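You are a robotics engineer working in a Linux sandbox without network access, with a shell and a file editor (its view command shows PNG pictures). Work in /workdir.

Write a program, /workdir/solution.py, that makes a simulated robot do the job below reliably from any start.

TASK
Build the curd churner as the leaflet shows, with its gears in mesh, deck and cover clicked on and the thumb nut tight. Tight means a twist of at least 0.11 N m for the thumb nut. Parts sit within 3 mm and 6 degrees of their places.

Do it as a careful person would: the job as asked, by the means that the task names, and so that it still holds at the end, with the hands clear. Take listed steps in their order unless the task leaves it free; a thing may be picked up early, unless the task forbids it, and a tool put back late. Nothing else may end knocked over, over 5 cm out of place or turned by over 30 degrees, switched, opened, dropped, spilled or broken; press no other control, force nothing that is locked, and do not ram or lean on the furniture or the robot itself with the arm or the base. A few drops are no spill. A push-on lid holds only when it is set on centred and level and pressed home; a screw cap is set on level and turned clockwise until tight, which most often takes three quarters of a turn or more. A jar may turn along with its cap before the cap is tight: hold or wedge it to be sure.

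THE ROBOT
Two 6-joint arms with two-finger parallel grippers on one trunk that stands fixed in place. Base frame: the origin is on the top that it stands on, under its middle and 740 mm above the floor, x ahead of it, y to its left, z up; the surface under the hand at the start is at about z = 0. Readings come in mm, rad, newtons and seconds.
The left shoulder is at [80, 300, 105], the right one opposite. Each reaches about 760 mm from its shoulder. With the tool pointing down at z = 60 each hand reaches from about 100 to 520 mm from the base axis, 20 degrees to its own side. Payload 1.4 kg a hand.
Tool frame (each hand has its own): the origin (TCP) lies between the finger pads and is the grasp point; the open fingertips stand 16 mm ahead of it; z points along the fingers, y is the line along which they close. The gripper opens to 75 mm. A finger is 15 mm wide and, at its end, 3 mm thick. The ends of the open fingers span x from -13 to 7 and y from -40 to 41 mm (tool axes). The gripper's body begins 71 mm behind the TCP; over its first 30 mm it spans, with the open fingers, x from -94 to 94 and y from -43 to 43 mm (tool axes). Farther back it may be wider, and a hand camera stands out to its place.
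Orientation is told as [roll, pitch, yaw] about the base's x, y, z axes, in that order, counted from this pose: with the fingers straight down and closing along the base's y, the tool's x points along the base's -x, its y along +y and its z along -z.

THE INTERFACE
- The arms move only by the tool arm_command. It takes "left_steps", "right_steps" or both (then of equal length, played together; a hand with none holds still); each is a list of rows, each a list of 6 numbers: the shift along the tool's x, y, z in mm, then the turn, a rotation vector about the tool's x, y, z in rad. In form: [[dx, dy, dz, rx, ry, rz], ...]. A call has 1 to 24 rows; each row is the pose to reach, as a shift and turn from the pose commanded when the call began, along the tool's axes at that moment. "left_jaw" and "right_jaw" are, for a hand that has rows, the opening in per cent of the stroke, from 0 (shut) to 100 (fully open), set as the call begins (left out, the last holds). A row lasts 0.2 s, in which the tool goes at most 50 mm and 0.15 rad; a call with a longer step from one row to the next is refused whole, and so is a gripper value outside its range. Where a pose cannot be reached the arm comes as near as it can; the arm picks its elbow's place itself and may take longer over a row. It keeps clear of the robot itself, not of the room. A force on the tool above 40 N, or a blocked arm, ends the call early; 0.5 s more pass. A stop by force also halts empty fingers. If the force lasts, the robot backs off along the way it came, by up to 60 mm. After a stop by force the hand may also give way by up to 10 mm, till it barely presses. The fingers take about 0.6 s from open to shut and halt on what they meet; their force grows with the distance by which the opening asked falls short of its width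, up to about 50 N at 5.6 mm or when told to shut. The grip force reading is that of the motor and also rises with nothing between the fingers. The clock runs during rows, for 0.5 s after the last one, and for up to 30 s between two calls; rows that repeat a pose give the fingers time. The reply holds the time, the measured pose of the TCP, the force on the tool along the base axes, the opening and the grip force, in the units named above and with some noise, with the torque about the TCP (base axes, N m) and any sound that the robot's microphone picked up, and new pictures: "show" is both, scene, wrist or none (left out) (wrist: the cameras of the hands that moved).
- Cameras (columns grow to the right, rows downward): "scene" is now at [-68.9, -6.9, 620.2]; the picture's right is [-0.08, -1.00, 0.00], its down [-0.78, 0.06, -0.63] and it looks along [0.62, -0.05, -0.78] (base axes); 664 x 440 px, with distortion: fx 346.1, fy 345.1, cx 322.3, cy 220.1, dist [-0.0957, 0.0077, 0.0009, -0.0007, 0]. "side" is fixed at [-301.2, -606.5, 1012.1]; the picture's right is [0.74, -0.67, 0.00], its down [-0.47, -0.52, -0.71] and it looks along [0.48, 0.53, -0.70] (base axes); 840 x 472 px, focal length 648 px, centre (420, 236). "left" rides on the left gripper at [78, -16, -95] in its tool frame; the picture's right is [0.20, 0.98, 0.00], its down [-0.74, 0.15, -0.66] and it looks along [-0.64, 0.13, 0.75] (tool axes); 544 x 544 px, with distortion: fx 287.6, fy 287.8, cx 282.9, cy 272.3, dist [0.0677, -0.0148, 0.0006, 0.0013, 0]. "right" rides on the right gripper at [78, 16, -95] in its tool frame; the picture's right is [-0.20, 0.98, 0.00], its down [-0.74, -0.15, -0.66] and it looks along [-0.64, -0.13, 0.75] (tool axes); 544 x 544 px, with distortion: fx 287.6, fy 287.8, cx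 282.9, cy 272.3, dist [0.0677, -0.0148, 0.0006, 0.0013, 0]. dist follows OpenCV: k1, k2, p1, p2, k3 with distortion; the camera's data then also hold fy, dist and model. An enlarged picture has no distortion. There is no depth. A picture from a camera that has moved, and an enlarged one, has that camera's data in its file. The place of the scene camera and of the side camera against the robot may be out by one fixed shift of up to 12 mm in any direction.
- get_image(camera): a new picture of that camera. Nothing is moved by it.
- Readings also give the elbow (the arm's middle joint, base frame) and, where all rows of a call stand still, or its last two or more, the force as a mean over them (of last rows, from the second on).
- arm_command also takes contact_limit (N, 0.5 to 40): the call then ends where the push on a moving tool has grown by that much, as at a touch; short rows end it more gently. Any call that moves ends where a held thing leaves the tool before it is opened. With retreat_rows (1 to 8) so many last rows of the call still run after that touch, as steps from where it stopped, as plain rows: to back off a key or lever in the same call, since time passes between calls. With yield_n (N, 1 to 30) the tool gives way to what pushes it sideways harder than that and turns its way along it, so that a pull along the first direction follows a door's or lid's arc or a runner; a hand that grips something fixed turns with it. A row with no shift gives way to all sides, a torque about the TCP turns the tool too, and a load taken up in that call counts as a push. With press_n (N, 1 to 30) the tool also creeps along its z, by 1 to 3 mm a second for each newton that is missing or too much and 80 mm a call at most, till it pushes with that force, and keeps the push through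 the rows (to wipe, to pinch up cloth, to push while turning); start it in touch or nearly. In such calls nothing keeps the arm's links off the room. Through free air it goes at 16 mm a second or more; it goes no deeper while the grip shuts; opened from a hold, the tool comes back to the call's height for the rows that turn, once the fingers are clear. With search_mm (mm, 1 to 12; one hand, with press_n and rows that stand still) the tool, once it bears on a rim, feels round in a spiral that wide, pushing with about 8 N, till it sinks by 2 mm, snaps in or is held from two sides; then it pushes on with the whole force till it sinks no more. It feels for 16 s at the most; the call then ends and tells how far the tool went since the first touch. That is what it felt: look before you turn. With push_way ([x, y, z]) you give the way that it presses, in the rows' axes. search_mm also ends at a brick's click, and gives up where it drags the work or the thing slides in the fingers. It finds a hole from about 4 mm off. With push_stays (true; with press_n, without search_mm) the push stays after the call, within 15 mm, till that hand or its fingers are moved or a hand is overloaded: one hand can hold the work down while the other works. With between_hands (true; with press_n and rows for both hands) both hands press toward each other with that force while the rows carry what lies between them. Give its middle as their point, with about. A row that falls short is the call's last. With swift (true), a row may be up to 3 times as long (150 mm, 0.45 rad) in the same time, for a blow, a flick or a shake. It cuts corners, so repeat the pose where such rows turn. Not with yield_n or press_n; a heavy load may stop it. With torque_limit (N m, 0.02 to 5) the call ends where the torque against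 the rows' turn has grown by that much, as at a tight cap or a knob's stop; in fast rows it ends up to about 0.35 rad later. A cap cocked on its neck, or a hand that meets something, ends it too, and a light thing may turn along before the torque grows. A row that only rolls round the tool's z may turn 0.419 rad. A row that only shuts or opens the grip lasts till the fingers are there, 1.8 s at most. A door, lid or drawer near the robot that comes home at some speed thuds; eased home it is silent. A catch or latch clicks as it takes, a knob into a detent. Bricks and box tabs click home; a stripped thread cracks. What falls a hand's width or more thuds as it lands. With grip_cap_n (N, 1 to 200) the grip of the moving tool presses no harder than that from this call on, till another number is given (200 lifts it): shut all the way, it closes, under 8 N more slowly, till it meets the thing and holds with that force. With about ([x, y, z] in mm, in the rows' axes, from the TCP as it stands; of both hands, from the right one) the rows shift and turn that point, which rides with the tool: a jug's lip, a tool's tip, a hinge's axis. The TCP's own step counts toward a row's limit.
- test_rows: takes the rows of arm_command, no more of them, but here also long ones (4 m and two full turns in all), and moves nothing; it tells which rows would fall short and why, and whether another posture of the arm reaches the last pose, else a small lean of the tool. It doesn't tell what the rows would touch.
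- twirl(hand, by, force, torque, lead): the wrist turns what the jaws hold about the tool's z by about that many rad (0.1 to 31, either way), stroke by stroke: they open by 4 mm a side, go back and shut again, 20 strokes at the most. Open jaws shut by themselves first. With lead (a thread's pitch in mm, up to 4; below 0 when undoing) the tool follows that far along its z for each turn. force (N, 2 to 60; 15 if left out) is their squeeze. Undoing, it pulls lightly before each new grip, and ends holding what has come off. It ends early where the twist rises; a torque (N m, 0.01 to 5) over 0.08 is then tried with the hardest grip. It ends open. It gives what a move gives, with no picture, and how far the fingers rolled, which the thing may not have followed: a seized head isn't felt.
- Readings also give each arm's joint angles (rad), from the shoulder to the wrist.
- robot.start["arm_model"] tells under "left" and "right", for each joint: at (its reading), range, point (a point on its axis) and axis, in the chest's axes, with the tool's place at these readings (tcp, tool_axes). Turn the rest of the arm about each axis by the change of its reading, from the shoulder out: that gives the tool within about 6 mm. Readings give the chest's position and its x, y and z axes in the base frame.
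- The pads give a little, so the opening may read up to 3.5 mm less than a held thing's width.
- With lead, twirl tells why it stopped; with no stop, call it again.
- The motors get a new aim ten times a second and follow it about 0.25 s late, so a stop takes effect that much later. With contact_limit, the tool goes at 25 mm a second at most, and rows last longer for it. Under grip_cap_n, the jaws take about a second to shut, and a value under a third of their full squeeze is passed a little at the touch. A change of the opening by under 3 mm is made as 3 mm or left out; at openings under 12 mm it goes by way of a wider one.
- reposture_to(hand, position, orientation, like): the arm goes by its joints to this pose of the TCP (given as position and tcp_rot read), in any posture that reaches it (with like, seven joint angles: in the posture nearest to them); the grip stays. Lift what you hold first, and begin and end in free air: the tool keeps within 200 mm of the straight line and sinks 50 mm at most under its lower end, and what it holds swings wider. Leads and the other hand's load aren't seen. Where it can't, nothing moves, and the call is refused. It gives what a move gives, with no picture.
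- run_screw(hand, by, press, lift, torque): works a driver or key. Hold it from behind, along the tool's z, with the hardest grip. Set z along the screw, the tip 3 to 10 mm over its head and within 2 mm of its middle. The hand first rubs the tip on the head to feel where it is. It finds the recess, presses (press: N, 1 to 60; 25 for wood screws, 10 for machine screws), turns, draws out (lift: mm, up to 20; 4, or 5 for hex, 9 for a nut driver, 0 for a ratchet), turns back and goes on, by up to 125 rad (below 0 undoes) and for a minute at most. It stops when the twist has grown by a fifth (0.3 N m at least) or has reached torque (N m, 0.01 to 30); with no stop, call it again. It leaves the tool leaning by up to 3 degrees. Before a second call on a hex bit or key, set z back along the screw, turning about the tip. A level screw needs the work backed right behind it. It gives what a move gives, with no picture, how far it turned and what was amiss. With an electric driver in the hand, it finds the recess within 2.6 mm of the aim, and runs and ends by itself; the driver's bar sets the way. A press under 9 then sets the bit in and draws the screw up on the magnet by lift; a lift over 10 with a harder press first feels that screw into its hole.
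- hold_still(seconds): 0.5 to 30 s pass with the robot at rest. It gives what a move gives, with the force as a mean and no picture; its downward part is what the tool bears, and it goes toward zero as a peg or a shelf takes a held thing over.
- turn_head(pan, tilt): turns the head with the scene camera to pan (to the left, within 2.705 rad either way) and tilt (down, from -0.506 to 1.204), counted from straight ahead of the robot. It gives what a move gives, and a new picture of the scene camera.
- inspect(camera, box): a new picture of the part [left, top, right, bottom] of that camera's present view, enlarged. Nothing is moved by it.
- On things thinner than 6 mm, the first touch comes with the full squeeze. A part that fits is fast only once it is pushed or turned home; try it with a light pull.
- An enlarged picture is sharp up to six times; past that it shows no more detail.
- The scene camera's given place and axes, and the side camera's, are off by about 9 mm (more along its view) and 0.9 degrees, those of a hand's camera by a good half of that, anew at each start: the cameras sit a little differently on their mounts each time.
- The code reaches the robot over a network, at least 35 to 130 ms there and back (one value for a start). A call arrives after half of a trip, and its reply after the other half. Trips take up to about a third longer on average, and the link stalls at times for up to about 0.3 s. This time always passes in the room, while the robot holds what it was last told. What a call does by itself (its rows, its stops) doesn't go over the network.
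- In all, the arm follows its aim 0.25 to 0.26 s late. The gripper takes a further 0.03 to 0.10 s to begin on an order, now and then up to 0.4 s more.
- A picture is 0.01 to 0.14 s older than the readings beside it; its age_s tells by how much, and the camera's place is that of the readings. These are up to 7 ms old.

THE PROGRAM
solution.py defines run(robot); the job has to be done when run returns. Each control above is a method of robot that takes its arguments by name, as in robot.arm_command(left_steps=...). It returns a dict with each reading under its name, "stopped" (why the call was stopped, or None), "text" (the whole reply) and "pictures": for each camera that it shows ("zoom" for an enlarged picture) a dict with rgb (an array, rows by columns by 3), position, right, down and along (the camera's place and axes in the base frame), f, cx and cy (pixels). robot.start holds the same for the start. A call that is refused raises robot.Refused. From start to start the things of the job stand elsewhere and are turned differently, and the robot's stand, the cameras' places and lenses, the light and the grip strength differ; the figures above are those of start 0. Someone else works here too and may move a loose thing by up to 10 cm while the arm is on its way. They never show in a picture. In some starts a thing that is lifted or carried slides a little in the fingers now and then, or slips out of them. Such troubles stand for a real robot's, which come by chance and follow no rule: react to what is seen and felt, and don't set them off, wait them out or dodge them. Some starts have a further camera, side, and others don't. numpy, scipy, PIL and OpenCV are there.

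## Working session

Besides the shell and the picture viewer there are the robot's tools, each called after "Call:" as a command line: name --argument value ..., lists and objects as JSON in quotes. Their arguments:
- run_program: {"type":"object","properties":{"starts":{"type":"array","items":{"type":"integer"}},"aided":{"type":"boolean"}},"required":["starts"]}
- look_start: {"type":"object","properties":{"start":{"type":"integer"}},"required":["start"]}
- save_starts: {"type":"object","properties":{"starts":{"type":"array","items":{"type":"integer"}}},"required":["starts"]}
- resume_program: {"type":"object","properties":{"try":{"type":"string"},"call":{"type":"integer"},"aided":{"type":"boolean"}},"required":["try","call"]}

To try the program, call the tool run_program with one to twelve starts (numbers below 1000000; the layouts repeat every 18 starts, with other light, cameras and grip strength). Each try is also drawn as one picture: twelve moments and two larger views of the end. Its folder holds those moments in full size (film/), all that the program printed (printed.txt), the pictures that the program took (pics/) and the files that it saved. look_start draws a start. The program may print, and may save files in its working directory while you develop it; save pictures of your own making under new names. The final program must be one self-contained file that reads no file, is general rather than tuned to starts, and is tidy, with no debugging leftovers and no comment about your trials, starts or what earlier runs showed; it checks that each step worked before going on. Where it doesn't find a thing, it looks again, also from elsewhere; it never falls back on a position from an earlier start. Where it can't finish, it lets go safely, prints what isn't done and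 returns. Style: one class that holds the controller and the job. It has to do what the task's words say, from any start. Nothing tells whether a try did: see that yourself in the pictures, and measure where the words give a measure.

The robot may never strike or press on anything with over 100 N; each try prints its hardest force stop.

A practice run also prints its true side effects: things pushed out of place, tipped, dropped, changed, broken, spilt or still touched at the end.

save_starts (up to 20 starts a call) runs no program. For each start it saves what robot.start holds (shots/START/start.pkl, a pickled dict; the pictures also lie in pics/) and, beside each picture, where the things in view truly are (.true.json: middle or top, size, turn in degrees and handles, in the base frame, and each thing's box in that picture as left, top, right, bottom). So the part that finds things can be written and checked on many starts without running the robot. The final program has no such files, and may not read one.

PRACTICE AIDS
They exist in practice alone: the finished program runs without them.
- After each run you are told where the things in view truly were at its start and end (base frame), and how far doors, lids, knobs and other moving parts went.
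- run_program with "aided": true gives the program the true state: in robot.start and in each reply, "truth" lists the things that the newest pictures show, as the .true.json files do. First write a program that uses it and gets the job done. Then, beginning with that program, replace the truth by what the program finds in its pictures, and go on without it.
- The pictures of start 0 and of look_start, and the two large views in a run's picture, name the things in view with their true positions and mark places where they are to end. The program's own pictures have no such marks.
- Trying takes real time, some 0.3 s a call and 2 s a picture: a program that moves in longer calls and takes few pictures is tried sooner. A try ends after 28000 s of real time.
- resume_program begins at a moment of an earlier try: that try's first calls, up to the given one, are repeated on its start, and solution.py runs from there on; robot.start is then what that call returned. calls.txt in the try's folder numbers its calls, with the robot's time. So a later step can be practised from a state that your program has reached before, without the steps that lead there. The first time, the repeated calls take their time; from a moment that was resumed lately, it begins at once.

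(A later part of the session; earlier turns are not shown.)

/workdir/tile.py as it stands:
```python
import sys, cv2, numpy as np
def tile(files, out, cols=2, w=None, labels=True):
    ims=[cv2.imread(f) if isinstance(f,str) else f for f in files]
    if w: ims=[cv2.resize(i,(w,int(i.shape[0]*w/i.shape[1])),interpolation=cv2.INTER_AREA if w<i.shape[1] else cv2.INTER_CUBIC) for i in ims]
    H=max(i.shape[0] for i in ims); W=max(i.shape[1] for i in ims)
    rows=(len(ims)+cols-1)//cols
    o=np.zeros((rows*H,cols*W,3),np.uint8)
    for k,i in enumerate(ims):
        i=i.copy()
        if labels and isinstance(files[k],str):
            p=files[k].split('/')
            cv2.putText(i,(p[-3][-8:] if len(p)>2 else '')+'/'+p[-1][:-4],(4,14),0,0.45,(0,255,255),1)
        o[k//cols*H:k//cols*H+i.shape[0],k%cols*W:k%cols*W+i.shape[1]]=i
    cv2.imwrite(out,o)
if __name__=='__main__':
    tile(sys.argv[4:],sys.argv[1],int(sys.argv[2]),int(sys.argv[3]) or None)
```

View /workdir/v/a.png

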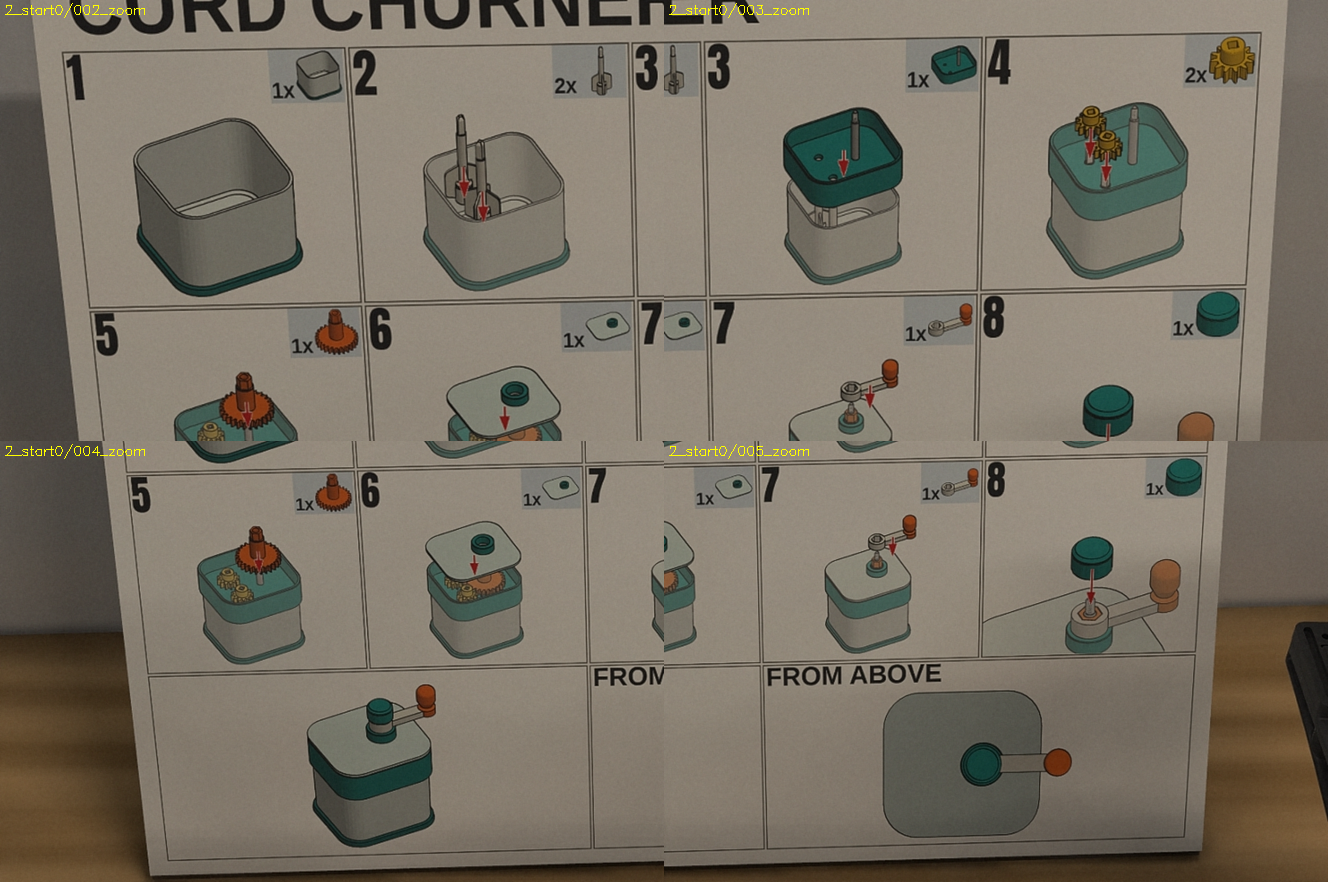

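View /workdir/v/b.png

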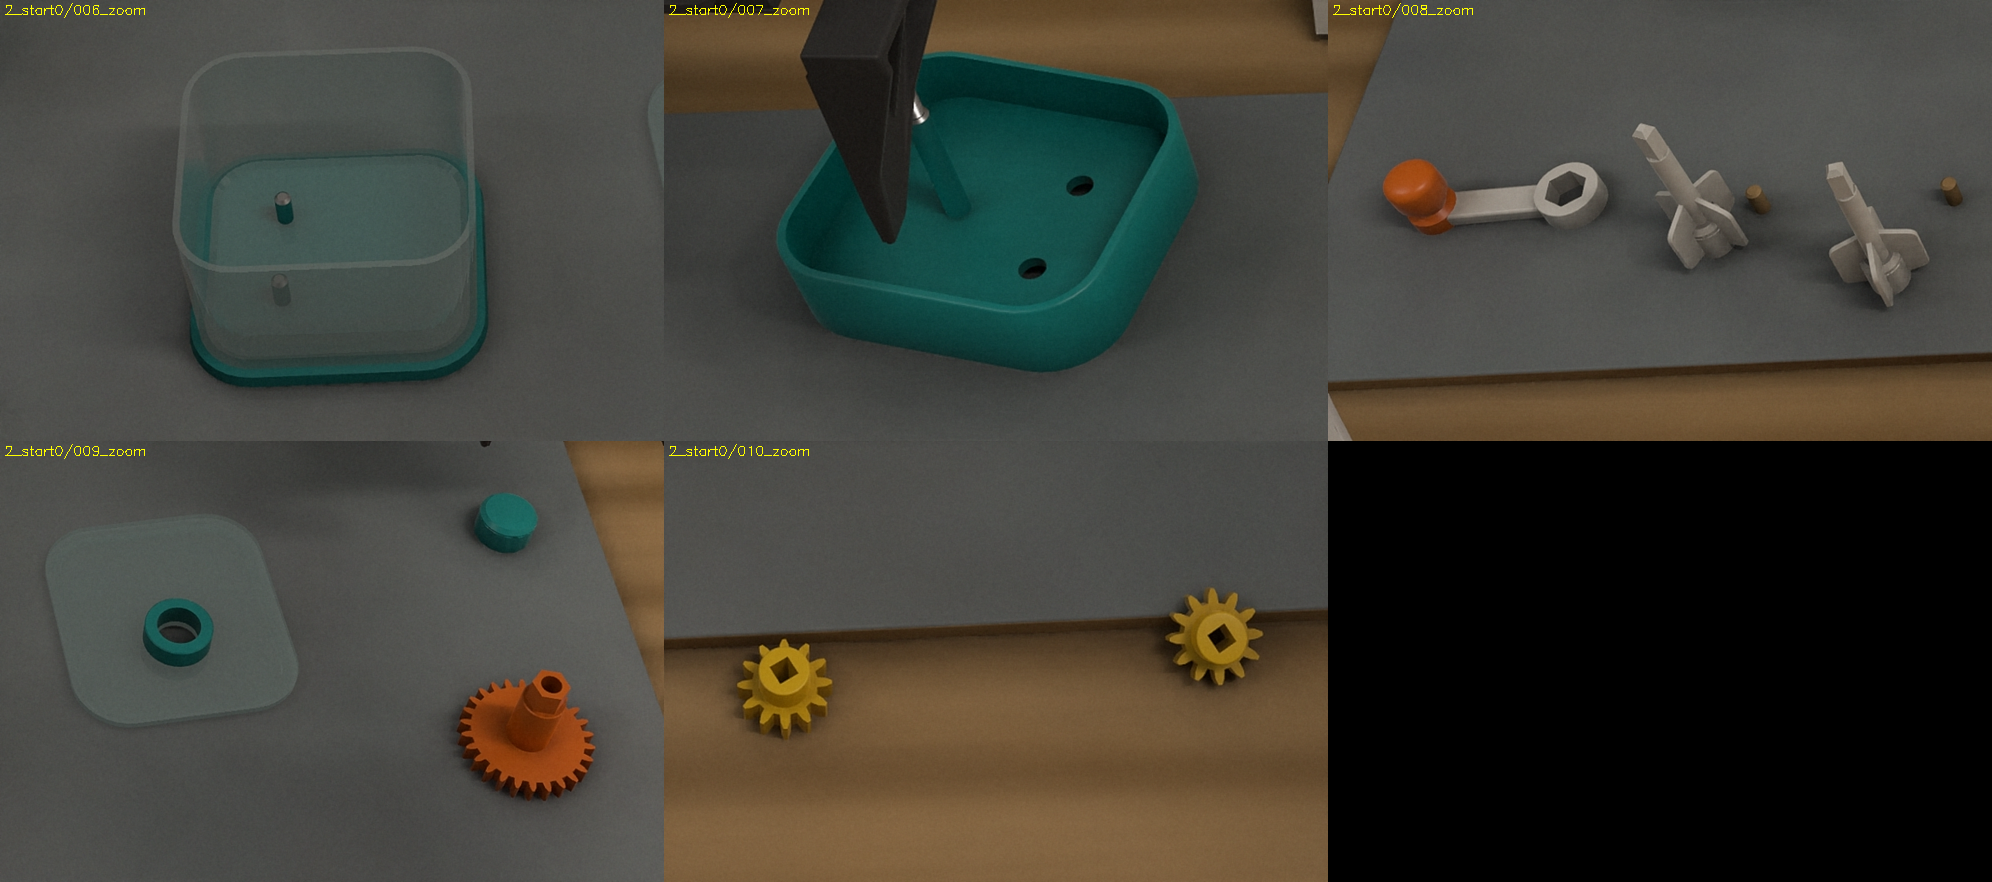

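```bash
cd /workdir; python3 - <<'EOF'
import json,pickle,glob
for s in range(18):
    d=pickle.load(open(f'shots/{s}/start.pkl','rb'))
    T={}
    th=[]
    for f in sorted(glob.glob(f'shots/{s}/pics/*.true.json')):
        for t in json.load(open(f))['things']:
            k=(t['name'],tuple(t['centre']))
            if k not in T: T[k]=t
    print('== start',s,list(d['pictures']), d['left_position'],d['right_position'],d['head pan, tilt'],d['chest position'], d['pictures']['scene']['position'])
    for k,t in sorted(T.items()):
        if 'tumbler' in t['name']: continue
        print('   ',t['name'],t['centre'],t['size'],t['yaw'],t['tilt'],t['foot_top_z'])
EOF
python3 tile.py v/a.png 3 0 shots/[0-8]/pics/000_scene.png;python3 tile.py v/b.png 3 0 shots/9/pics/000_scene.png shots/1[0-7]/pics/000_scene.png
```

```text
== start 0 ['scene', 'right', 'left', 'side'] [395.4, 295.8, 113.0] [397.0, -295.5, 119.0] [-0.075, 0.894] [0.0, 0.2, 105.0] [-68.9  -6.9 620.2]
    big gear [308.0, -275.0, 32.0] [56.0, 55.0, 45.0] -134.0 0 [9.0, 54.0]
    churner beater [257.0, 190.0, 51.0] [32.0, 32.0, 84.0] 103.0 0 [9.0, 93.0]
    churner beater [276.0, 260.0, 51.0] [32.0, 32.0, 84.0] 71.0 0 [9.0, 93.0]
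    churner crank [295.0, 344.0, 24.0] [74.0, 24.0, 30.0] 93.0 0 [9.0, 39.0]
    churner jar [345.0, 40.0, 44.0] [106.0, 98.0, 70.0] -90.0 0 [9.0, 79.0]
    churner leaflet [652.0, -38.0, 133.0] [420.0, 193.0, 265.0] -90.0 0 [0.0, 265.0]
    churner work board [375.0, 40.0, 12.0] [760.0, 300.0, 23.0] -90.0 0 [0.0, 23.0]
    gear cover [378.0, -132.0, 18.0] [108.0, 100.0, 18.0] -174.0 0 [9.0, 27.0]
    gear deck [464.0, 263.0, 43.0] [108.0, 100.0, 67.0] 75.0 0 [9.0, 76.0]
    small gear [210.0, -4.0, 9.0] [28.0, 28.0, 17.0] -151.0 0 [0.0, 17.0]
    small gear [216.0, -131.0, 14.0] [28.0, 28.0, 17.0] -146.0 28 [-3.0, 30.0]
    thumb nut [423.0, -295.0, 17.0] [26.0, 26.0, 15.0] -177.0 0 [9.0, 24.0]
== start 1 ['scene', 'right', 'left', 'side'] [394.6, 295.6, 114.3] [395.9, -295.3, 120.6] [0.023, 0.923] [-0.1, 0.1, 105.2] [-70.8   1.9 617.6]
    big gear [201.0, -232.0, 27.0] [56.0, 55.0, 45.0] -39.0 11 [-2.0, 57.0]
    churner beater [227.0, 7.0, 51.0] [32.0, 32.0, 84.0] 138.0 0 [9.0, 93.0]
    churner beater [286.0, 263.0, 51.0] [32.0, 32.0, 84.0] 52.0 0 [9.0, 93.0]
    churner crank [186.0, 205.0, 15.0] [74.0, 24.0, 30.0] -58.0 0 [0.0, 30.0]
    churner jar [345.0, -10.0, 44.0] [106.0, 98.0, 70.0] -90.0 0 [9.0, 79.0]
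    churner leaflet [645.0, -37.0, 133.0] [420.0, 193.0, 265.0] -88.0 0 [0.0, 265.0]
    churner work board [375.0, -10.0, 12.0] [760.0, 300.0, 23.0] -90.0 0 [0.0, 23.0]
    gear cover [467.0, -204.0, 18.0] [108.0, 100.0, 18.0] 6.0 0 [9.0, 27.0]
    gear deck [466.0, -39.0, 43.0] [108.0, 100.0, 67.0] 93.0 0 [9.0, 76.0]
    small gear [210.0, -318.0, 9.0] [28.0, 28.0, 17.0] -63.0 0 [0.0, 17.0]
    small gear [212.0, -103.0, 13.0] [28.0, 28.0, 17.0] 63.0 22 [-2.0, 28.0]
    thumb nut [480.0, -292.0, 17.0] [26.0, 26.0, 15.0] 130.0 0 [9.0, 24.0]
== start 2 ['scene', 'right', 'left', 'side'] [395.5, 295.7, 112.9] [397.3, -294.7, 119.2] [0.098, 1.079] [0.2, -0.2, 105.0] [-84.    7.5 604.7]
    big gear [208.0, -58.0, 28.0] [56.0, 55.0, 45.0] 45.0 13 [-3.0, 59.0]
    churner beater [148.0, 363.0, 12.0] [32.0, 32.0, 84.0] 119.0 90 [-10.0, 35.0]
    churner beater [232.0, 435.0, 51.0] [32.0, 32.0, 84.0] 140.0 0 [9.0, 93.0]
    churner crank [233.0, 142.0, 24.0] [74.0, 24.0, 30.0] 45.0 0 [9.0, 39.0]
    churner jar [345.0, 90.0, 44.0] [106.0, 98.0, 70.0] -90.0 0 [9.0, 79.0]
    churner leaflet [648.0, 90.0, 133.0] [420.0, 193.0, 265.0] -90.0 0 [0.0, 265.0]
    churner work board [375.0, 90.0, 12.0] [760.0, 300.0, 23.0] -90.0 0 [0.0, 23.0]
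    gear cover [475.0, -2.0, 18.0] [108.0, 100.0, 18.0] -104.0 0 [9.0, 27.0]
    gear deck [458.0, 258.0, 43.0] [108.0, 100.0, 67.0] -111.0 0 [9.0, 76.0]
    small gear [236.0, -207.0, 18.0] [28.0, 28.0, 17.0] 30.0 0 [9.0, 26.0]
    small gear [299.0, -261.0, 18.0] [28.0, 28.0, 17.0] -144.0 0 [9.0, 26.0]
    thumb nut [362.0, -170.0, 17.0] [26.0, 26.0, 15.0] 178.0 0 [9.0, 24.0]
== start 3 ['scene', 'right', 'left', 'side'] [396.4, 295.3, 114.8] [397.1, -295.0, 120.8] [0.019, 0.983] [0.0, -0.1, 105.0] [-75.6   1.6 612.3]
    big gear [231.0, -201.0, 32.0] [56.0, 55.0, 45.0] -161.0 0 [9.0, 54.0]
    churner beater [149.0, 239.0, 16.0] [32.0, 32.0, 84.0] -93.0 90 [0.0, 32.0]
    churner beater [150.0, 149.0, 12.0] [32.0, 32.0, 84.0] 54.0 90 [-10.0, 35.0]
    churner crank [301.0, 244.0, 24.0] [74.0, 24.0, 30.0] 177.0 0 [9.0, 39.0]
    churner jar [345.0, -10.0, 44.0] [106.0, 98.0, 70.0] -90.0 0 [9.0, 79.0]
    churner leaflet [648.0, -10.0, 133.0] [420.0, 193.0, 265.0] -90.0 0 [0.0, 265.0]
    churner work board [375.0, -10.0, 12.0] [760.0, 300.0, 23.0] -90.0 0 [0.0, 23.0]
    gear cover [431.0, -210.0, 18.0] [108.0, 100.0, 18.0] -80.0 0 [9.0, 27.0]
    gear deck [472.0, 98.0, 43.0] [108.0, 100.0, 67.0] 12.0 0 [9.0, 76.0]
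    small gear [229.0, -276.0, 18.0] [28.0, 28.0, 17.0] -115.0 0 [9.0, 26.0]
    small gear [261.0, -53.0, 18.0] [28.0, 28.0, 17.0] -94.0 0 [9.0, 26.0]
    thumb nut [357.0, -319.0, 17.0] [26.0, 26.0, 15.0] 26.0 0 [9.0, 24.0]
== start 4 ['scene', 'right', 'left', 'side'] [397.8, 295.4, 113.2] [397.6, -294.9, 119.8] [0.197, 1.15] [-0.0, -0.0, 105.0] [-91.7  13.7 599.4]
    big gear [177.0, 9.0, 32.0] [56.0, 55.0, 45.0] 12.0 0 [9.0, 54.0]
    churner beater [96.0, 84.0, 12.0] [32.0, 32.0, 84.0] 81.0 90 [-10.0, 35.0]
    churner beater [252.0, 488.0, 12.0] [32.0, 32.0, 84.0] 179.0 90 [-10.0, 35.0]
    churner crank [209.0, 363.0, 24.0] [74.0, 24.0, 30.0] 178.0 0 [9.0, 39.0]
    churner jar [295.0, 40.0, 44.0] [106.0, 98.0, 70.0] -90.0 0 [9.0, 79.0]
    churner leaflet [597.0, 67.0, 133.0] [420.0, 193.0, 265.0] -91.0 0 [0.0, 265.0]
    churner work board [325.0, 40.0, 12.0] [760.0, 300.0, 23.0] -90.0 0 [0.0, 23.0]
    gear cover [410.0, -93.0, 18.0] [108.0, 100.0, 18.0] -72.0 0 [9.0, 27.0]
    gear deck [376.0, 252.0, 43.0] [108.0, 100.0, 67.0] 73.0 0 [9.0, 76.0]
    small gear [147.0, -177.0, 9.0] [28.0, 28.0, 17.0] -175.0 0 [0.0, 17.0]
    small gear [221.0, 172.0, 18.0] [28.0, 28.0, 17.0] -143.0 0 [9.0, 26.0]
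    thumb nut [383.0, -213.0, 17.0] [26.0, 26.0, 15.0] -151.0 0 [9.0, 24.0]
== start 5 ['scene', 'right', 'left', 'side'] [397.7, 295.5, 108.1] [396.6, -295.6, 119.2] [-0.024, 0.998] [0.0, -0.0, 105.0] [-76.9  -2.1 611.1]
    big gear [200.0, -33.0, 27.0] [56.0, 55.0, 45.0] 124.0 11 [-2.0, 57.0]
    churner beater [242.0, 272.0, 51.0] [32.0, 32.0, 84.0] -122.0 0 [9.0, 93.0]
    churner beater [248.0, 94.0, 51.0] [32.0, 32.0, 84.0] 28.0 0 [9.0, 93.0]
    churner crank [200.0, 189.0, 15.0] [74.0, 24.0, 30.0] -109.0 0 [0.0, 30.0]
    churner jar [345.0, -10.0, 44.0] [106.0, 98.0, 70.0] -90.0 0 [9.0, 79.0]
    churner leaflet [650.0, -3.0, 133.0] [420.0, 193.0, 265.0] -90.0 0 [0.0, 265.0]
    churner work board [375.0, -10.0, 12.0] [760.0, 300.0, 23.0] -90.0 0 [0.0, 23.0]
    gear cover [403.0, -214.0, 18.0] [108.0, 100.0, 18.0] 86.0 0 [9.0, 27.0]
    gear deck [472.0, -57.0, 43.0] [108.0, 100.0, 67.0] 107.0 0 [9.0, 76.0]
    small gear [234.0, -253.0, 18.0] [28.0, 28.0, 17.0] -54.0 0 [9.0, 26.0]
    small gear [297.0, -354.0, 18.0] [28.0, 28.0, 17.0] -119.0 0 [9.0, 26.0]
    thumb nut [487.0, -250.0, 17.0] [26.0, 26.0, 15.0] 171.0 0 [9.0, 24.0]
== start 6 ['scene', 'right', 'left', 'side'] [398.4, 295.5, 112.8] [398.2, -295.8, 119.6] [-0.035, 0.935] [-0.0, -0.1, 104.9] [-71.8  -3.1 616.4]
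    big gear [229.0, -340.0, 32.0] [56.0, 55.0, 45.0] 86.0 0 [9.0, 54.0]
    churner beater [235.0, -100.0, 51.0] [32.0, 32.0, 84.0] -60.0 0 [9.0, 93.0]
    churner beater [248.0, 269.0, 51.0] [32.0, 32.0, 84.0] -117.0 0 [9.0, 93.0]
    churner crank [293.0, 362.0, 24.0] [74.0, 24.0, 30.0] -34.0 0 [9.0, 39.0]
    churner jar [345.0, -10.0, 44.0] [106.0, 98.0, 70.0] -90.0 0 [9.0, 79.0]
    churner leaflet [648.0, -10.0, 133.0] [420.0, 193.0, 265.0] -90.0 0 [0.0, 265.0]
    churner work board [375.0, -10.0, 12.0] [760.0, 300.0, 23.0] -90.0 0 [0.0, 23.0]
    gear cover [464.0, -223.0, 18.0] [108.0, 100.0, 18.0] 9.0 0 [9.0, 27.0]
    gear deck [467.0, 153.0, 43.0] [108.0, 100.0, 67.0] 77.0 0 [9.0, 76.0]
    small gear [217.0, -235.0, 14.0] [28.0, 28.0, 17.0] 61.0 34 [-3.0, 32.0]
    small gear [310.0, -366.0, 18.0] [28.0, 28.0, 17.0] 56.0 0 [9.0, 26.0]
    thumb nut [476.0, -358.0, 17.0] [26.0, 26.0, 15.0] -52.0 0 [9.0, 24.0]
== start 7 ['scene', 'right', 'left', 'side'] [396.1, 295.1, 121.6] [398.1, -295.8, 126.9] [0.021, 1.016] [-0.0, 0.0, 104.9] [-78.3   1.7 609.6]
    big gear [185.0, -73.0, 23.0] [56.0, 55.0, 45.0] -42.0 0 [0.0, 45.0]
    churner beater [154.0, 70.0, 12.0] [32.0, 32.0, 84.0] -93.0 90 [-10.0, 35.0]
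    churner beater [303.0, 313.0, 51.0] [32.0, 32.0, 84.0] -120.0 0 [9.0, 93.0]
    churner crank [192.0, 222.0, 15.0] [74.0, 24.0, 30.0] 54.0 0 [0.0, 30.0]
    churner jar [345.0, -10.0, 44.0] [106.0, 98.0, 70.0] -90.0 0 [9.0, 79.0]
    churner leaflet [646.0, 4.0, 133.0] [420.0, 193.0, 265.0] -92.0 0 [0.0, 265.0]
    churner work board [375.0, -10.0, 12.0] [760.0, 300.0, 23.0] -90.0 0 [0.0, 23.0]
    gear cover [408.0, -174.0, 18.0] [108.0, 100.0, 18.0] 29.0 0 [9.0, 27.0]
    gear deck [425.0, 160.0, 43.0] [108.0, 100.0, 67.0] -90.0 0 [9.0, 76.0]
    small gear [195.0, -157.0, 9.0] [28.0, 28.0, 17.0] 101.0 0 [0.0, 17.0]
    small gear [242.0, -328.0, 18.0] [28.0, 28.0, 17.0] 106.0 0 [9.0, 26.0]
    thumb nut [459.0, -304.0, 17.0] [26.0, 26.0, 15.0] -56.0 0 [9.0, 24.0]
== start 8 ['scene', 'right', 'left', 'side'] [398.0, 295.0, 111.1] [396.8, -295.6, 119.4] [-0.002, 1.107] [-0.1, -0.1, 105.0] [-8.620e+01 -1.000e-01  6.026e+02]
    big gear [244.0, -200.0, 32.0] [56.0, 55.0, 45.0] 36.0 0 [9.0, 54.0]
    churner beater [239.0, 394.0, 51.0] [32.0, 32.0, 84.0] 47.0 0 [9.0, 93.0]
    churner beater [261.0, 103.0, 51.0] [32.0, 32.0, 84.0] 46.0 0 [9.0, 93.0]
    churner crank [210.0, 278.0, 21.0] [74.0, 24.0, 30.0] -19.0 11 [-1.0, 43.0]
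    churner jar [345.0, 90.0, 44.0] [106.0, 98.0, 70.0] -90.0 0 [9.0, 79.0]
    churner leaflet [648.0, 90.0, 133.0] [420.0, 193.0, 265.0] -90.0 0 [0.0, 265.0]
    churner work board [375.0, 90.0, 12.0] [760.0, 300.0, 23.0] -90.0 0 [0.0, 23.0]
    gear cover [374.0, -134.0, 18.0] [108.0, 100.0, 18.0] -29.0 0 [9.0, 27.0]
    gear deck [342.0, 272.0, 43.0] [108.0, 100.0, 67.0] 69.0 0 [9.0, 76.0]
    small gear [231.0, 35.0, 18.0] [28.0, 28.0, 17.0] -132.0 0 [9.0, 26.0]
    small gear [235.0, 188.0, 18.0] [28.0, 28.0, 17.0] 163.0 0 [9.0, 26.0]
    thumb nut [469.0, -247.0, 17.0] [26.0, 26.0, 15.0] -50.0 0 [9.0, 24.0]
== start 9 ['scene', 'right', 'left', 'side'] [396.9, 294.9, 113.0] [396.9, -294.8, 119.1] [0.072, 1.04] [-0.1, 0.1, 105.1] [-80.5   5.8 607.7]
    big gear [229.0, -243.0, 32.0] [56.0, 55.0, 45.0] -56.0 0 [9.0, 54.0]
    churner beater [256.0, 30.0, 51.0] [32.0, 32.0, 84.0] -143.0 0 [9.0, 93.0]
    churner beater [257.0, 421.0, 51.0] [32.0, 32.0, 84.0] 118.0 0 [9.0, 93.0]
    churner crank [189.0, 155.0, 15.0] [74.0, 24.0, 30.0] 20.0 0 [0.0, 30.0]
    churner jar [345.0, 90.0, 44.0] [106.0, 98.0, 70.0] -90.0 0 [9.0, 79.0]
    churner leaflet [652.0, 115.0, 133.0] [420.0, 193.0, 265.0] -90.0 0 [0.0, 265.0]
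    churner work board [375.0, 90.0, 12.0] [760.0, 300.0, 23.0] -90.0 0 [0.0, 23.0]
    gear cover [454.0, -126.0, 18.0] [108.0, 100.0, 18.0] -140.0 0 [9.0, 27.0]
    gear deck [413.0, 277.0, 43.0] [108.0, 100.0, 67.0] -54.0 0 [9.0, 76.0]
    small gear [205.0, -135.0, 9.0] [28.0, 28.0, 17.0] -95.0 0 [0.0, 17.0]
    small gear [250.0, 223.0, 18.0] [28.0, 28.0, 17.0] 24.0 0 [9.0, 26.0]
    thumb nut [413.0, -305.0, 13.0] [26.0, 26.0, 15.0] 25.0 85 [-5.0, 30.0]
== start 10 ['scene', 'right', 'left', 'side'] [391.2, 295.2, 114.2] [397.6, -294.8, 119.4] [0.333, 1.073] [-0.1, -0.0, 105.1] [-87.5  25.2 605. ]
    big gear [210.0, -171.0, 29.0] [56.0, 55.0, 45.0] -150.0 14 [-3.0, 60.0]
    churner beater [147.0, 222.0, 12.0] [32.0, 32.0, 84.0] 117.0 90 [-10.0, 35.0]
    churner beater [208.0, 373.0, 42.0] [32.0, 32.0, 84.0] 9.0 0 [0.0, 84.0]
    churner crank [310.0, 377.0, 24.0] [74.0, 24.0, 30.0] 32.0 0 [9.0, 39.0]
    churner jar [345.0, 90.0, 44.0] [106.0, 98.0, 70.0] -90.0 0 [9.0, 79.0]
    churner leaflet [645.0, 114.0, 133.0] [420.0, 193.0, 265.0] -91.0 0 [0.0, 265.0]
    churner work board [375.0, 90.0, 12.0] [760.0, 300.0, 23.0] -90.0 0 [0.0, 23.0]
    gear cover [355.0, -63.0, 18.0] [108.0, 100.0, 18.0] -70.0 0 [9.0, 27.0]
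    gear deck [433.0, 282.0, 43.0] [108.0, 100.0, 67.0] 39.0 0 [9.0, 76.0]
    small gear [236.0, 88.0, 18.0] [28.0, 28.0, 17.0] -115.0 0 [9.0, 26.0]
    small gear [301.0, 194.0, 18.0] [28.0, 28.0, 17.0] -40.0 0 [9.0, 26.0]
    thumb nut [362.0, -255.0, 17.0] [26.0, 26.0, 15.0] 160.0 0 [9.0, 24.0]
== start 11 ['scene', 'right', 'left', 'side'] [396.4, 295.1, 112.7] [397.0, -295.3, 119.6] [0.065, 1.084] [-0.0, 0.0, 105.2] [-84.3   4.9 604.3]
    big gear [216.0, 12.0, 30.0] [56.0, 55.0, 45.0] -31.0 18 [-3.0, 63.0]
    churner beater [192.0, 105.0, 42.0] [32.0, 32.0, 84.0] 139.0 0 [0.0, 84.0]
    churner beater [304.0, 229.0, 51.0] [32.0, 32.0, 84.0] -2.0 0 [9.0, 93.0]
    churner crank [194.0, 344.0, 15.0] [74.0, 24.0, 30.0] 42.0 0 [0.0, 30.0]
    churner jar [345.0, 90.0, 44.0] [106.0, 98.0, 70.0] -90.0 0 [9.0, 79.0]
    churner leaflet [652.0, 80.0, 133.0] [420.0, 193.0, 265.0] -90.0 0 [0.0, 265.0]
    churner work board [375.0, 90.0, 12.0] [760.0, 300.0, 23.0] -90.0 0 [0.0, 23.0]
    gear cover [353.0, -85.0, 18.0] [108.0, 100.0, 18.0] -28.0 0 [9.0, 27.0]
    gear deck [442.0, 275.0, 43.0] [108.0, 100.0, 67.0] -91.0 0 [9.0, 76.0]
    small gear [209.0, -210.0, 9.0] [28.0, 28.0, 17.0] 79.0 0 [0.0, 17.0]
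    small gear [234.0, -88.0, 18.0] [28.0, 28.0, 17.0] -132.0 0 [9.0, 26.0]
    thumb nut [406.0, -234.0, 17.0] [26.0, 26.0, 15.0] 20.0 0 [9.0, 24.0]
== start 12 ['scene', 'right', 'left', 'side'] [396.6, 295.3, 112.7] [398.8, -295.6, 118.9] [-0.04, 0.775] [0.2, -0.0, 105.1] [-60.6  -3.9 631.6]
    big gear [306.0, -308.0, 32.0] [56.0, 55.0, 45.0] -132.0 0 [9.0, 54.0]
    churner beater [229.0, 139.0, 51.0] [32.0, 32.0, 84.0] 148.0 0 [9.0, 93.0]
    churner beater [263.0, -87.0, 51.0] [32.0, 32.0, 84.0] -165.0 0 [9.0, 93.0]
    churner crank [299.0, 453.0, 11.0] [74.0, 24.0, 30.0] -11.0 88 [-4.0, 26.0]
    churner jar [345.0, 40.0, 44.0] [106.0, 98.0, 70.0] -90.0 0 [9.0, 79.0]
    churner leaflet [648.0, 40.0, 133.0] [420.0, 193.0, 265.0] -90.0 0 [0.0, 265.0]
    churner work board [375.0, 40.0, 12.0] [760.0, 300.0, 23.0] -90.0 0 [0.0, 23.0]
    gear cover [446.0, -181.0, 18.0] [108.0, 100.0, 18.0] 110.0 0 [9.0, 27.0]
    gear deck [480.0, 40.0, 43.0] [108.0, 100.0, 67.0] -83.0 0 [9.0, 76.0]
    small gear [228.0, -154.0, 18.0] [28.0, 28.0, 17.0] -167.0 0 [9.0, 26.0]
    small gear [242.0, -222.0, 18.0] [28.0, 28.0, 17.0] 171.0 0 [9.0, 26.0]
    thumb nut [396.0, -316.0, 17.0] [26.0, 26.0, 15.0] 103.0 0 [9.0, 24.0]
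== start 13 ['scene', 'right', 'left', 'side'] [395.1, 295.2, 113.7] [397.2, -294.9, 119.6] [-0.087, 1.084] [0.0, -0.1, 105.0] [-84.5  -6.5 604.3]
    big gear [242.0, -29.0, 32.0] [56.0, 55.0, 45.0] 111.0 0 [9.0, 54.0]
    churner beater [234.0, -115.0, 51.0] [32.0, 32.0, 84.0] 57.0 0 [9.0, 93.0]
    churner beater [290.0, 353.0, 51.0] [32.0, 32.0, 84.0] -20.0 0 [9.0, 93.0]
    churner crank [232.0, 247.0, 24.0] [74.0, 24.0, 30.0] -82.0 0 [9.0, 39.0]
    churner jar [345.0, -10.0, 44.0] [106.0, 98.0, 70.0] -90.0 0 [9.0, 79.0]
    churner leaflet [639.0, -11.0, 133.0] [420.0, 193.0, 265.0] -90.0 0 [0.0, 265.0]
    churner work board [375.0, -10.0, 12.0] [760.0, 300.0, 23.0] -90.0 0 [0.0, 23.0]
    gear cover [436.0, -151.0, 18.0] [108.0, 100.0, 18.0] -80.0 0 [9.0, 27.0]
    gear deck [390.0, 150.0, 43.0] [108.0, 100.0, 67.0] 28.0 0 [9.0, 76.0]
    small gear [215.0, -191.0, 14.0] [28.0, 28.0, 17.0] -141.0 28 [-3.0, 30.0]
    small gear [247.0, -369.0, 18.0] [28.0, 28.0, 17.0] -138.0 0 [9.0, 26.0]
    thumb nut [452.0, -280.0, 17.0] [26.0, 26.0, 15.0] -108.0 0 [9.0, 24.0]
== start 14 ['scene', 'right', 'left', 'side'] [395.4, 295.1, 112.5] [396.8, -295.6, 119.5] [0.131, 0.89] [-0.1, 0.1, 105.0] [-69.1  12.  620.5]
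    big gear [243.0, -200.0, 32.0] [56.0, 55.0, 45.0] -170.0 0 [9.0, 54.0]
    churner beater [147.0, 356.0, 12.0] [32.0, 32.0, 84.0] -114.0 90 [-10.0, 35.0]
    churner beater [229.0, 215.0, 51.0] [32.0, 32.0, 84.0] 51.0 0 [9.0, 93.0]
    churner crank [274.0, 433.0, 24.0] [74.0, 24.0, 30.0] -124.0 0 [9.0, 39.0]
    churner jar [345.0, 90.0, 44.0] [106.0, 98.0, 70.0] -90.0 0 [9.0, 79.0]
    churner leaflet [648.0, 90.0, 133.0] [420.0, 193.0, 265.0] -90.0 0 [0.0, 265.0]
    churner work board [375.0, 90.0, 12.0] [760.0, 300.0, 23.0] -90.0 0 [0.0, 23.0]
    gear cover [473.0, 40.0, 18.0] [108.0, 100.0, 18.0] 98.0 0 [9.0, 27.0]
    gear deck [395.0, 219.0, 43.0] [108.0, 100.0, 67.0] -78.0 0 [9.0, 76.0]
    small gear [218.0, 66.0, 14.0] [28.0, 28.0, 17.0] 19.0 39 [-3.0, 32.0]
    small gear [316.0, -157.0, 18.0] [28.0, 28.0, 17.0] -123.0 0 [9.0, 26.0]
    thumb nut [472.0, -175.0, 17.0] [26.0, 26.0, 15.0] -58.0 0 [9.0, 24.0]
== start 15 ['scene', 'right', 'left', 'side'] [395.8, 295.1, 112.1] [396.5, -295.2, 119.3] [0.0, 1.11] [0.2, 0.0, 105.0] [-8.660e+01 -1.000e-01  6.023e+02]
    big gear [261.0, -349.0, 32.0] [56.0, 55.0, 45.0] 176.0 0 [9.0, 54.0]
    churner beater [164.0, 328.0, 16.0] [32.0, 32.0, 84.0] 83.0 90 [0.0, 32.0]
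    churner beater [236.0, 192.0, 51.0] [32.0, 32.0, 84.0] 50.0 0 [9.0, 93.0]
    churner crank [321.0, 357.0, 24.0] [74.0, 24.0, 30.0] -140.0 0 [9.0, 39.0]
    churner jar [345.0, -10.0, 44.0] [106.0, 98.0, 70.0] -90.0 0 [9.0, 79.0]
    churner leaflet [648.0, -10.0, 133.0] [420.0, 193.0, 265.0] -90.0 0 [0.0, 265.0]
    churner work board [375.0, -10.0, 12.0] [760.0, 300.0, 23.0] -90.0 0 [0.0, 23.0]
    gear cover [481.0, -29.0, 18.0] [108.0, 100.0, 18.0] -83.0 0 [9.0, 27.0]
    gear deck [372.0, 154.0, 43.0] [108.0, 100.0, 67.0] -79.0 0 [9.0, 76.0]
    small gear [197.0, -78.0, 9.0] [28.0, 28.0, 17.0] -130.0 0 [0.0, 17.0]
    small gear [302.0, -290.0, 18.0] [28.0, 28.0, 17.0] 177.0 0 [9.0, 26.0]
    thumb nut [447.0, -356.0, 17.0] [26.0, 26.0, 15.0] 0.0 0 [9.0, 24.0]
== start 16 ['scene', 'right', 'left', 'side'] [396.2, 295.1, 108.2] [397.9, -294.7, 118.8] [0.124, 1.073] [-0.1, 0.1, 105.2] [-83.9   9.5 605.1]
    big gear [217.0, -192.0, 30.0] [56.0, 55.0, 45.0] -64.0 19 [-3.0, 64.0]
    churner beater [198.0, 139.0, 42.0] [32.0, 32.0, 84.0] 101.0 0 [0.0, 84.0]
    churner beater [259.0, 255.0, 51.0] [32.0, 32.0, 84.0] -157.0 0 [9.0, 93.0]
    churner crank [216.0, 422.0, 22.0] [74.0, 24.0, 30.0] -126.0 17 [-2.0, 46.0]
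    churner jar [345.0, 90.0, 44.0] [106.0, 98.0, 70.0] -90.0 0 [9.0, 79.0]
    churner leaflet [646.0, 86.0, 133.0] [420.0, 193.0, 265.0] -90.0 0 [0.0, 265.0]
    churner work board [375.0, 90.0, 12.0] [760.0, 300.0, 23.0] -90.0 0 [0.0, 23.0]
    gear cover [391.0, -91.0, 18.0] [108.0, 100.0, 18.0] -148.0 0 [9.0, 27.0]
    gear deck [389.0, 311.0, 43.0] [108.0, 100.0, 67.0] 179.0 0 [9.0, 76.0]
    small gear [199.0, 284.0, 9.0] [28.0, 28.0, 17.0] 156.0 0 [0.0, 17.0]
    small gear [200.0, 56.0, 9.0] [28.0, 28.0, 17.0] 32.0 0 [0.0, 17.0]
    thumb nut [386.0, -243.0, 17.0] [26.0, 26.0, 15.0] 41.0 0 [9.0, 24.0]
== start 17 ['scene', 'right', 'left', 'side'] [395.3, 295.5, 116.2] [396.8, -295.0, 118.9] [0.131, 1.145] [0.1, -0.0, 105.1] [-90.5   9.2 599.8]
    big gear [212.0, -200.0, 32.0] [56.0, 55.0, 45.0] -178.0 0 [9.0, 54.0]
    churner beater [154.0, 55.0, 42.0] [32.0, 32.0, 84.0] 55.0 0 [0.0, 84.0]
    churner beater [258.0, 289.0, 51.0] [32.0, 32.0, 84.0] -93.0 0 [9.0, 93.0]
    churner crank [154.0, 275.0, 15.0] [74.0, 24.0, 30.0] -79.0 0 [0.0, 30.0]
    churner jar [295.0, 40.0, 44.0] [106.0, 98.0, 70.0] -90.0 0 [9.0, 79.0]
    churner leaflet [598.0, 40.0, 133.0] [420.0, 193.0, 265.0] -90.0 0 [0.0, 265.0]
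    churner work board [325.0, 40.0, 12.0] [760.0, 300.0, 23.0] -90.0 0 [0.0, 23.0]
    gear cover [364.0, -150.0, 18.0] [108.0, 100.0, 18.0] 88.0 0 [9.0, 27.0]
    gear deck [355.0, 237.0, 43.0] [108.0, 100.0, 67.0] 113.0 0 [9.0, 76.0]
    small gear [161.0, -37.0, 9.0] [28.0, 28.0, 17.0] 167.0 0 [0.0, 17.0]
    small gear [247.0, 126.0, 18.0] [28.0, 28.0, 17.0] -4.0 0 [9.0, 26.0]
    thumb nut [353.0, -302.0, 17.0] [26.0, 26.0, 15.0] 92.0 0 [9.0, 24.0]
```

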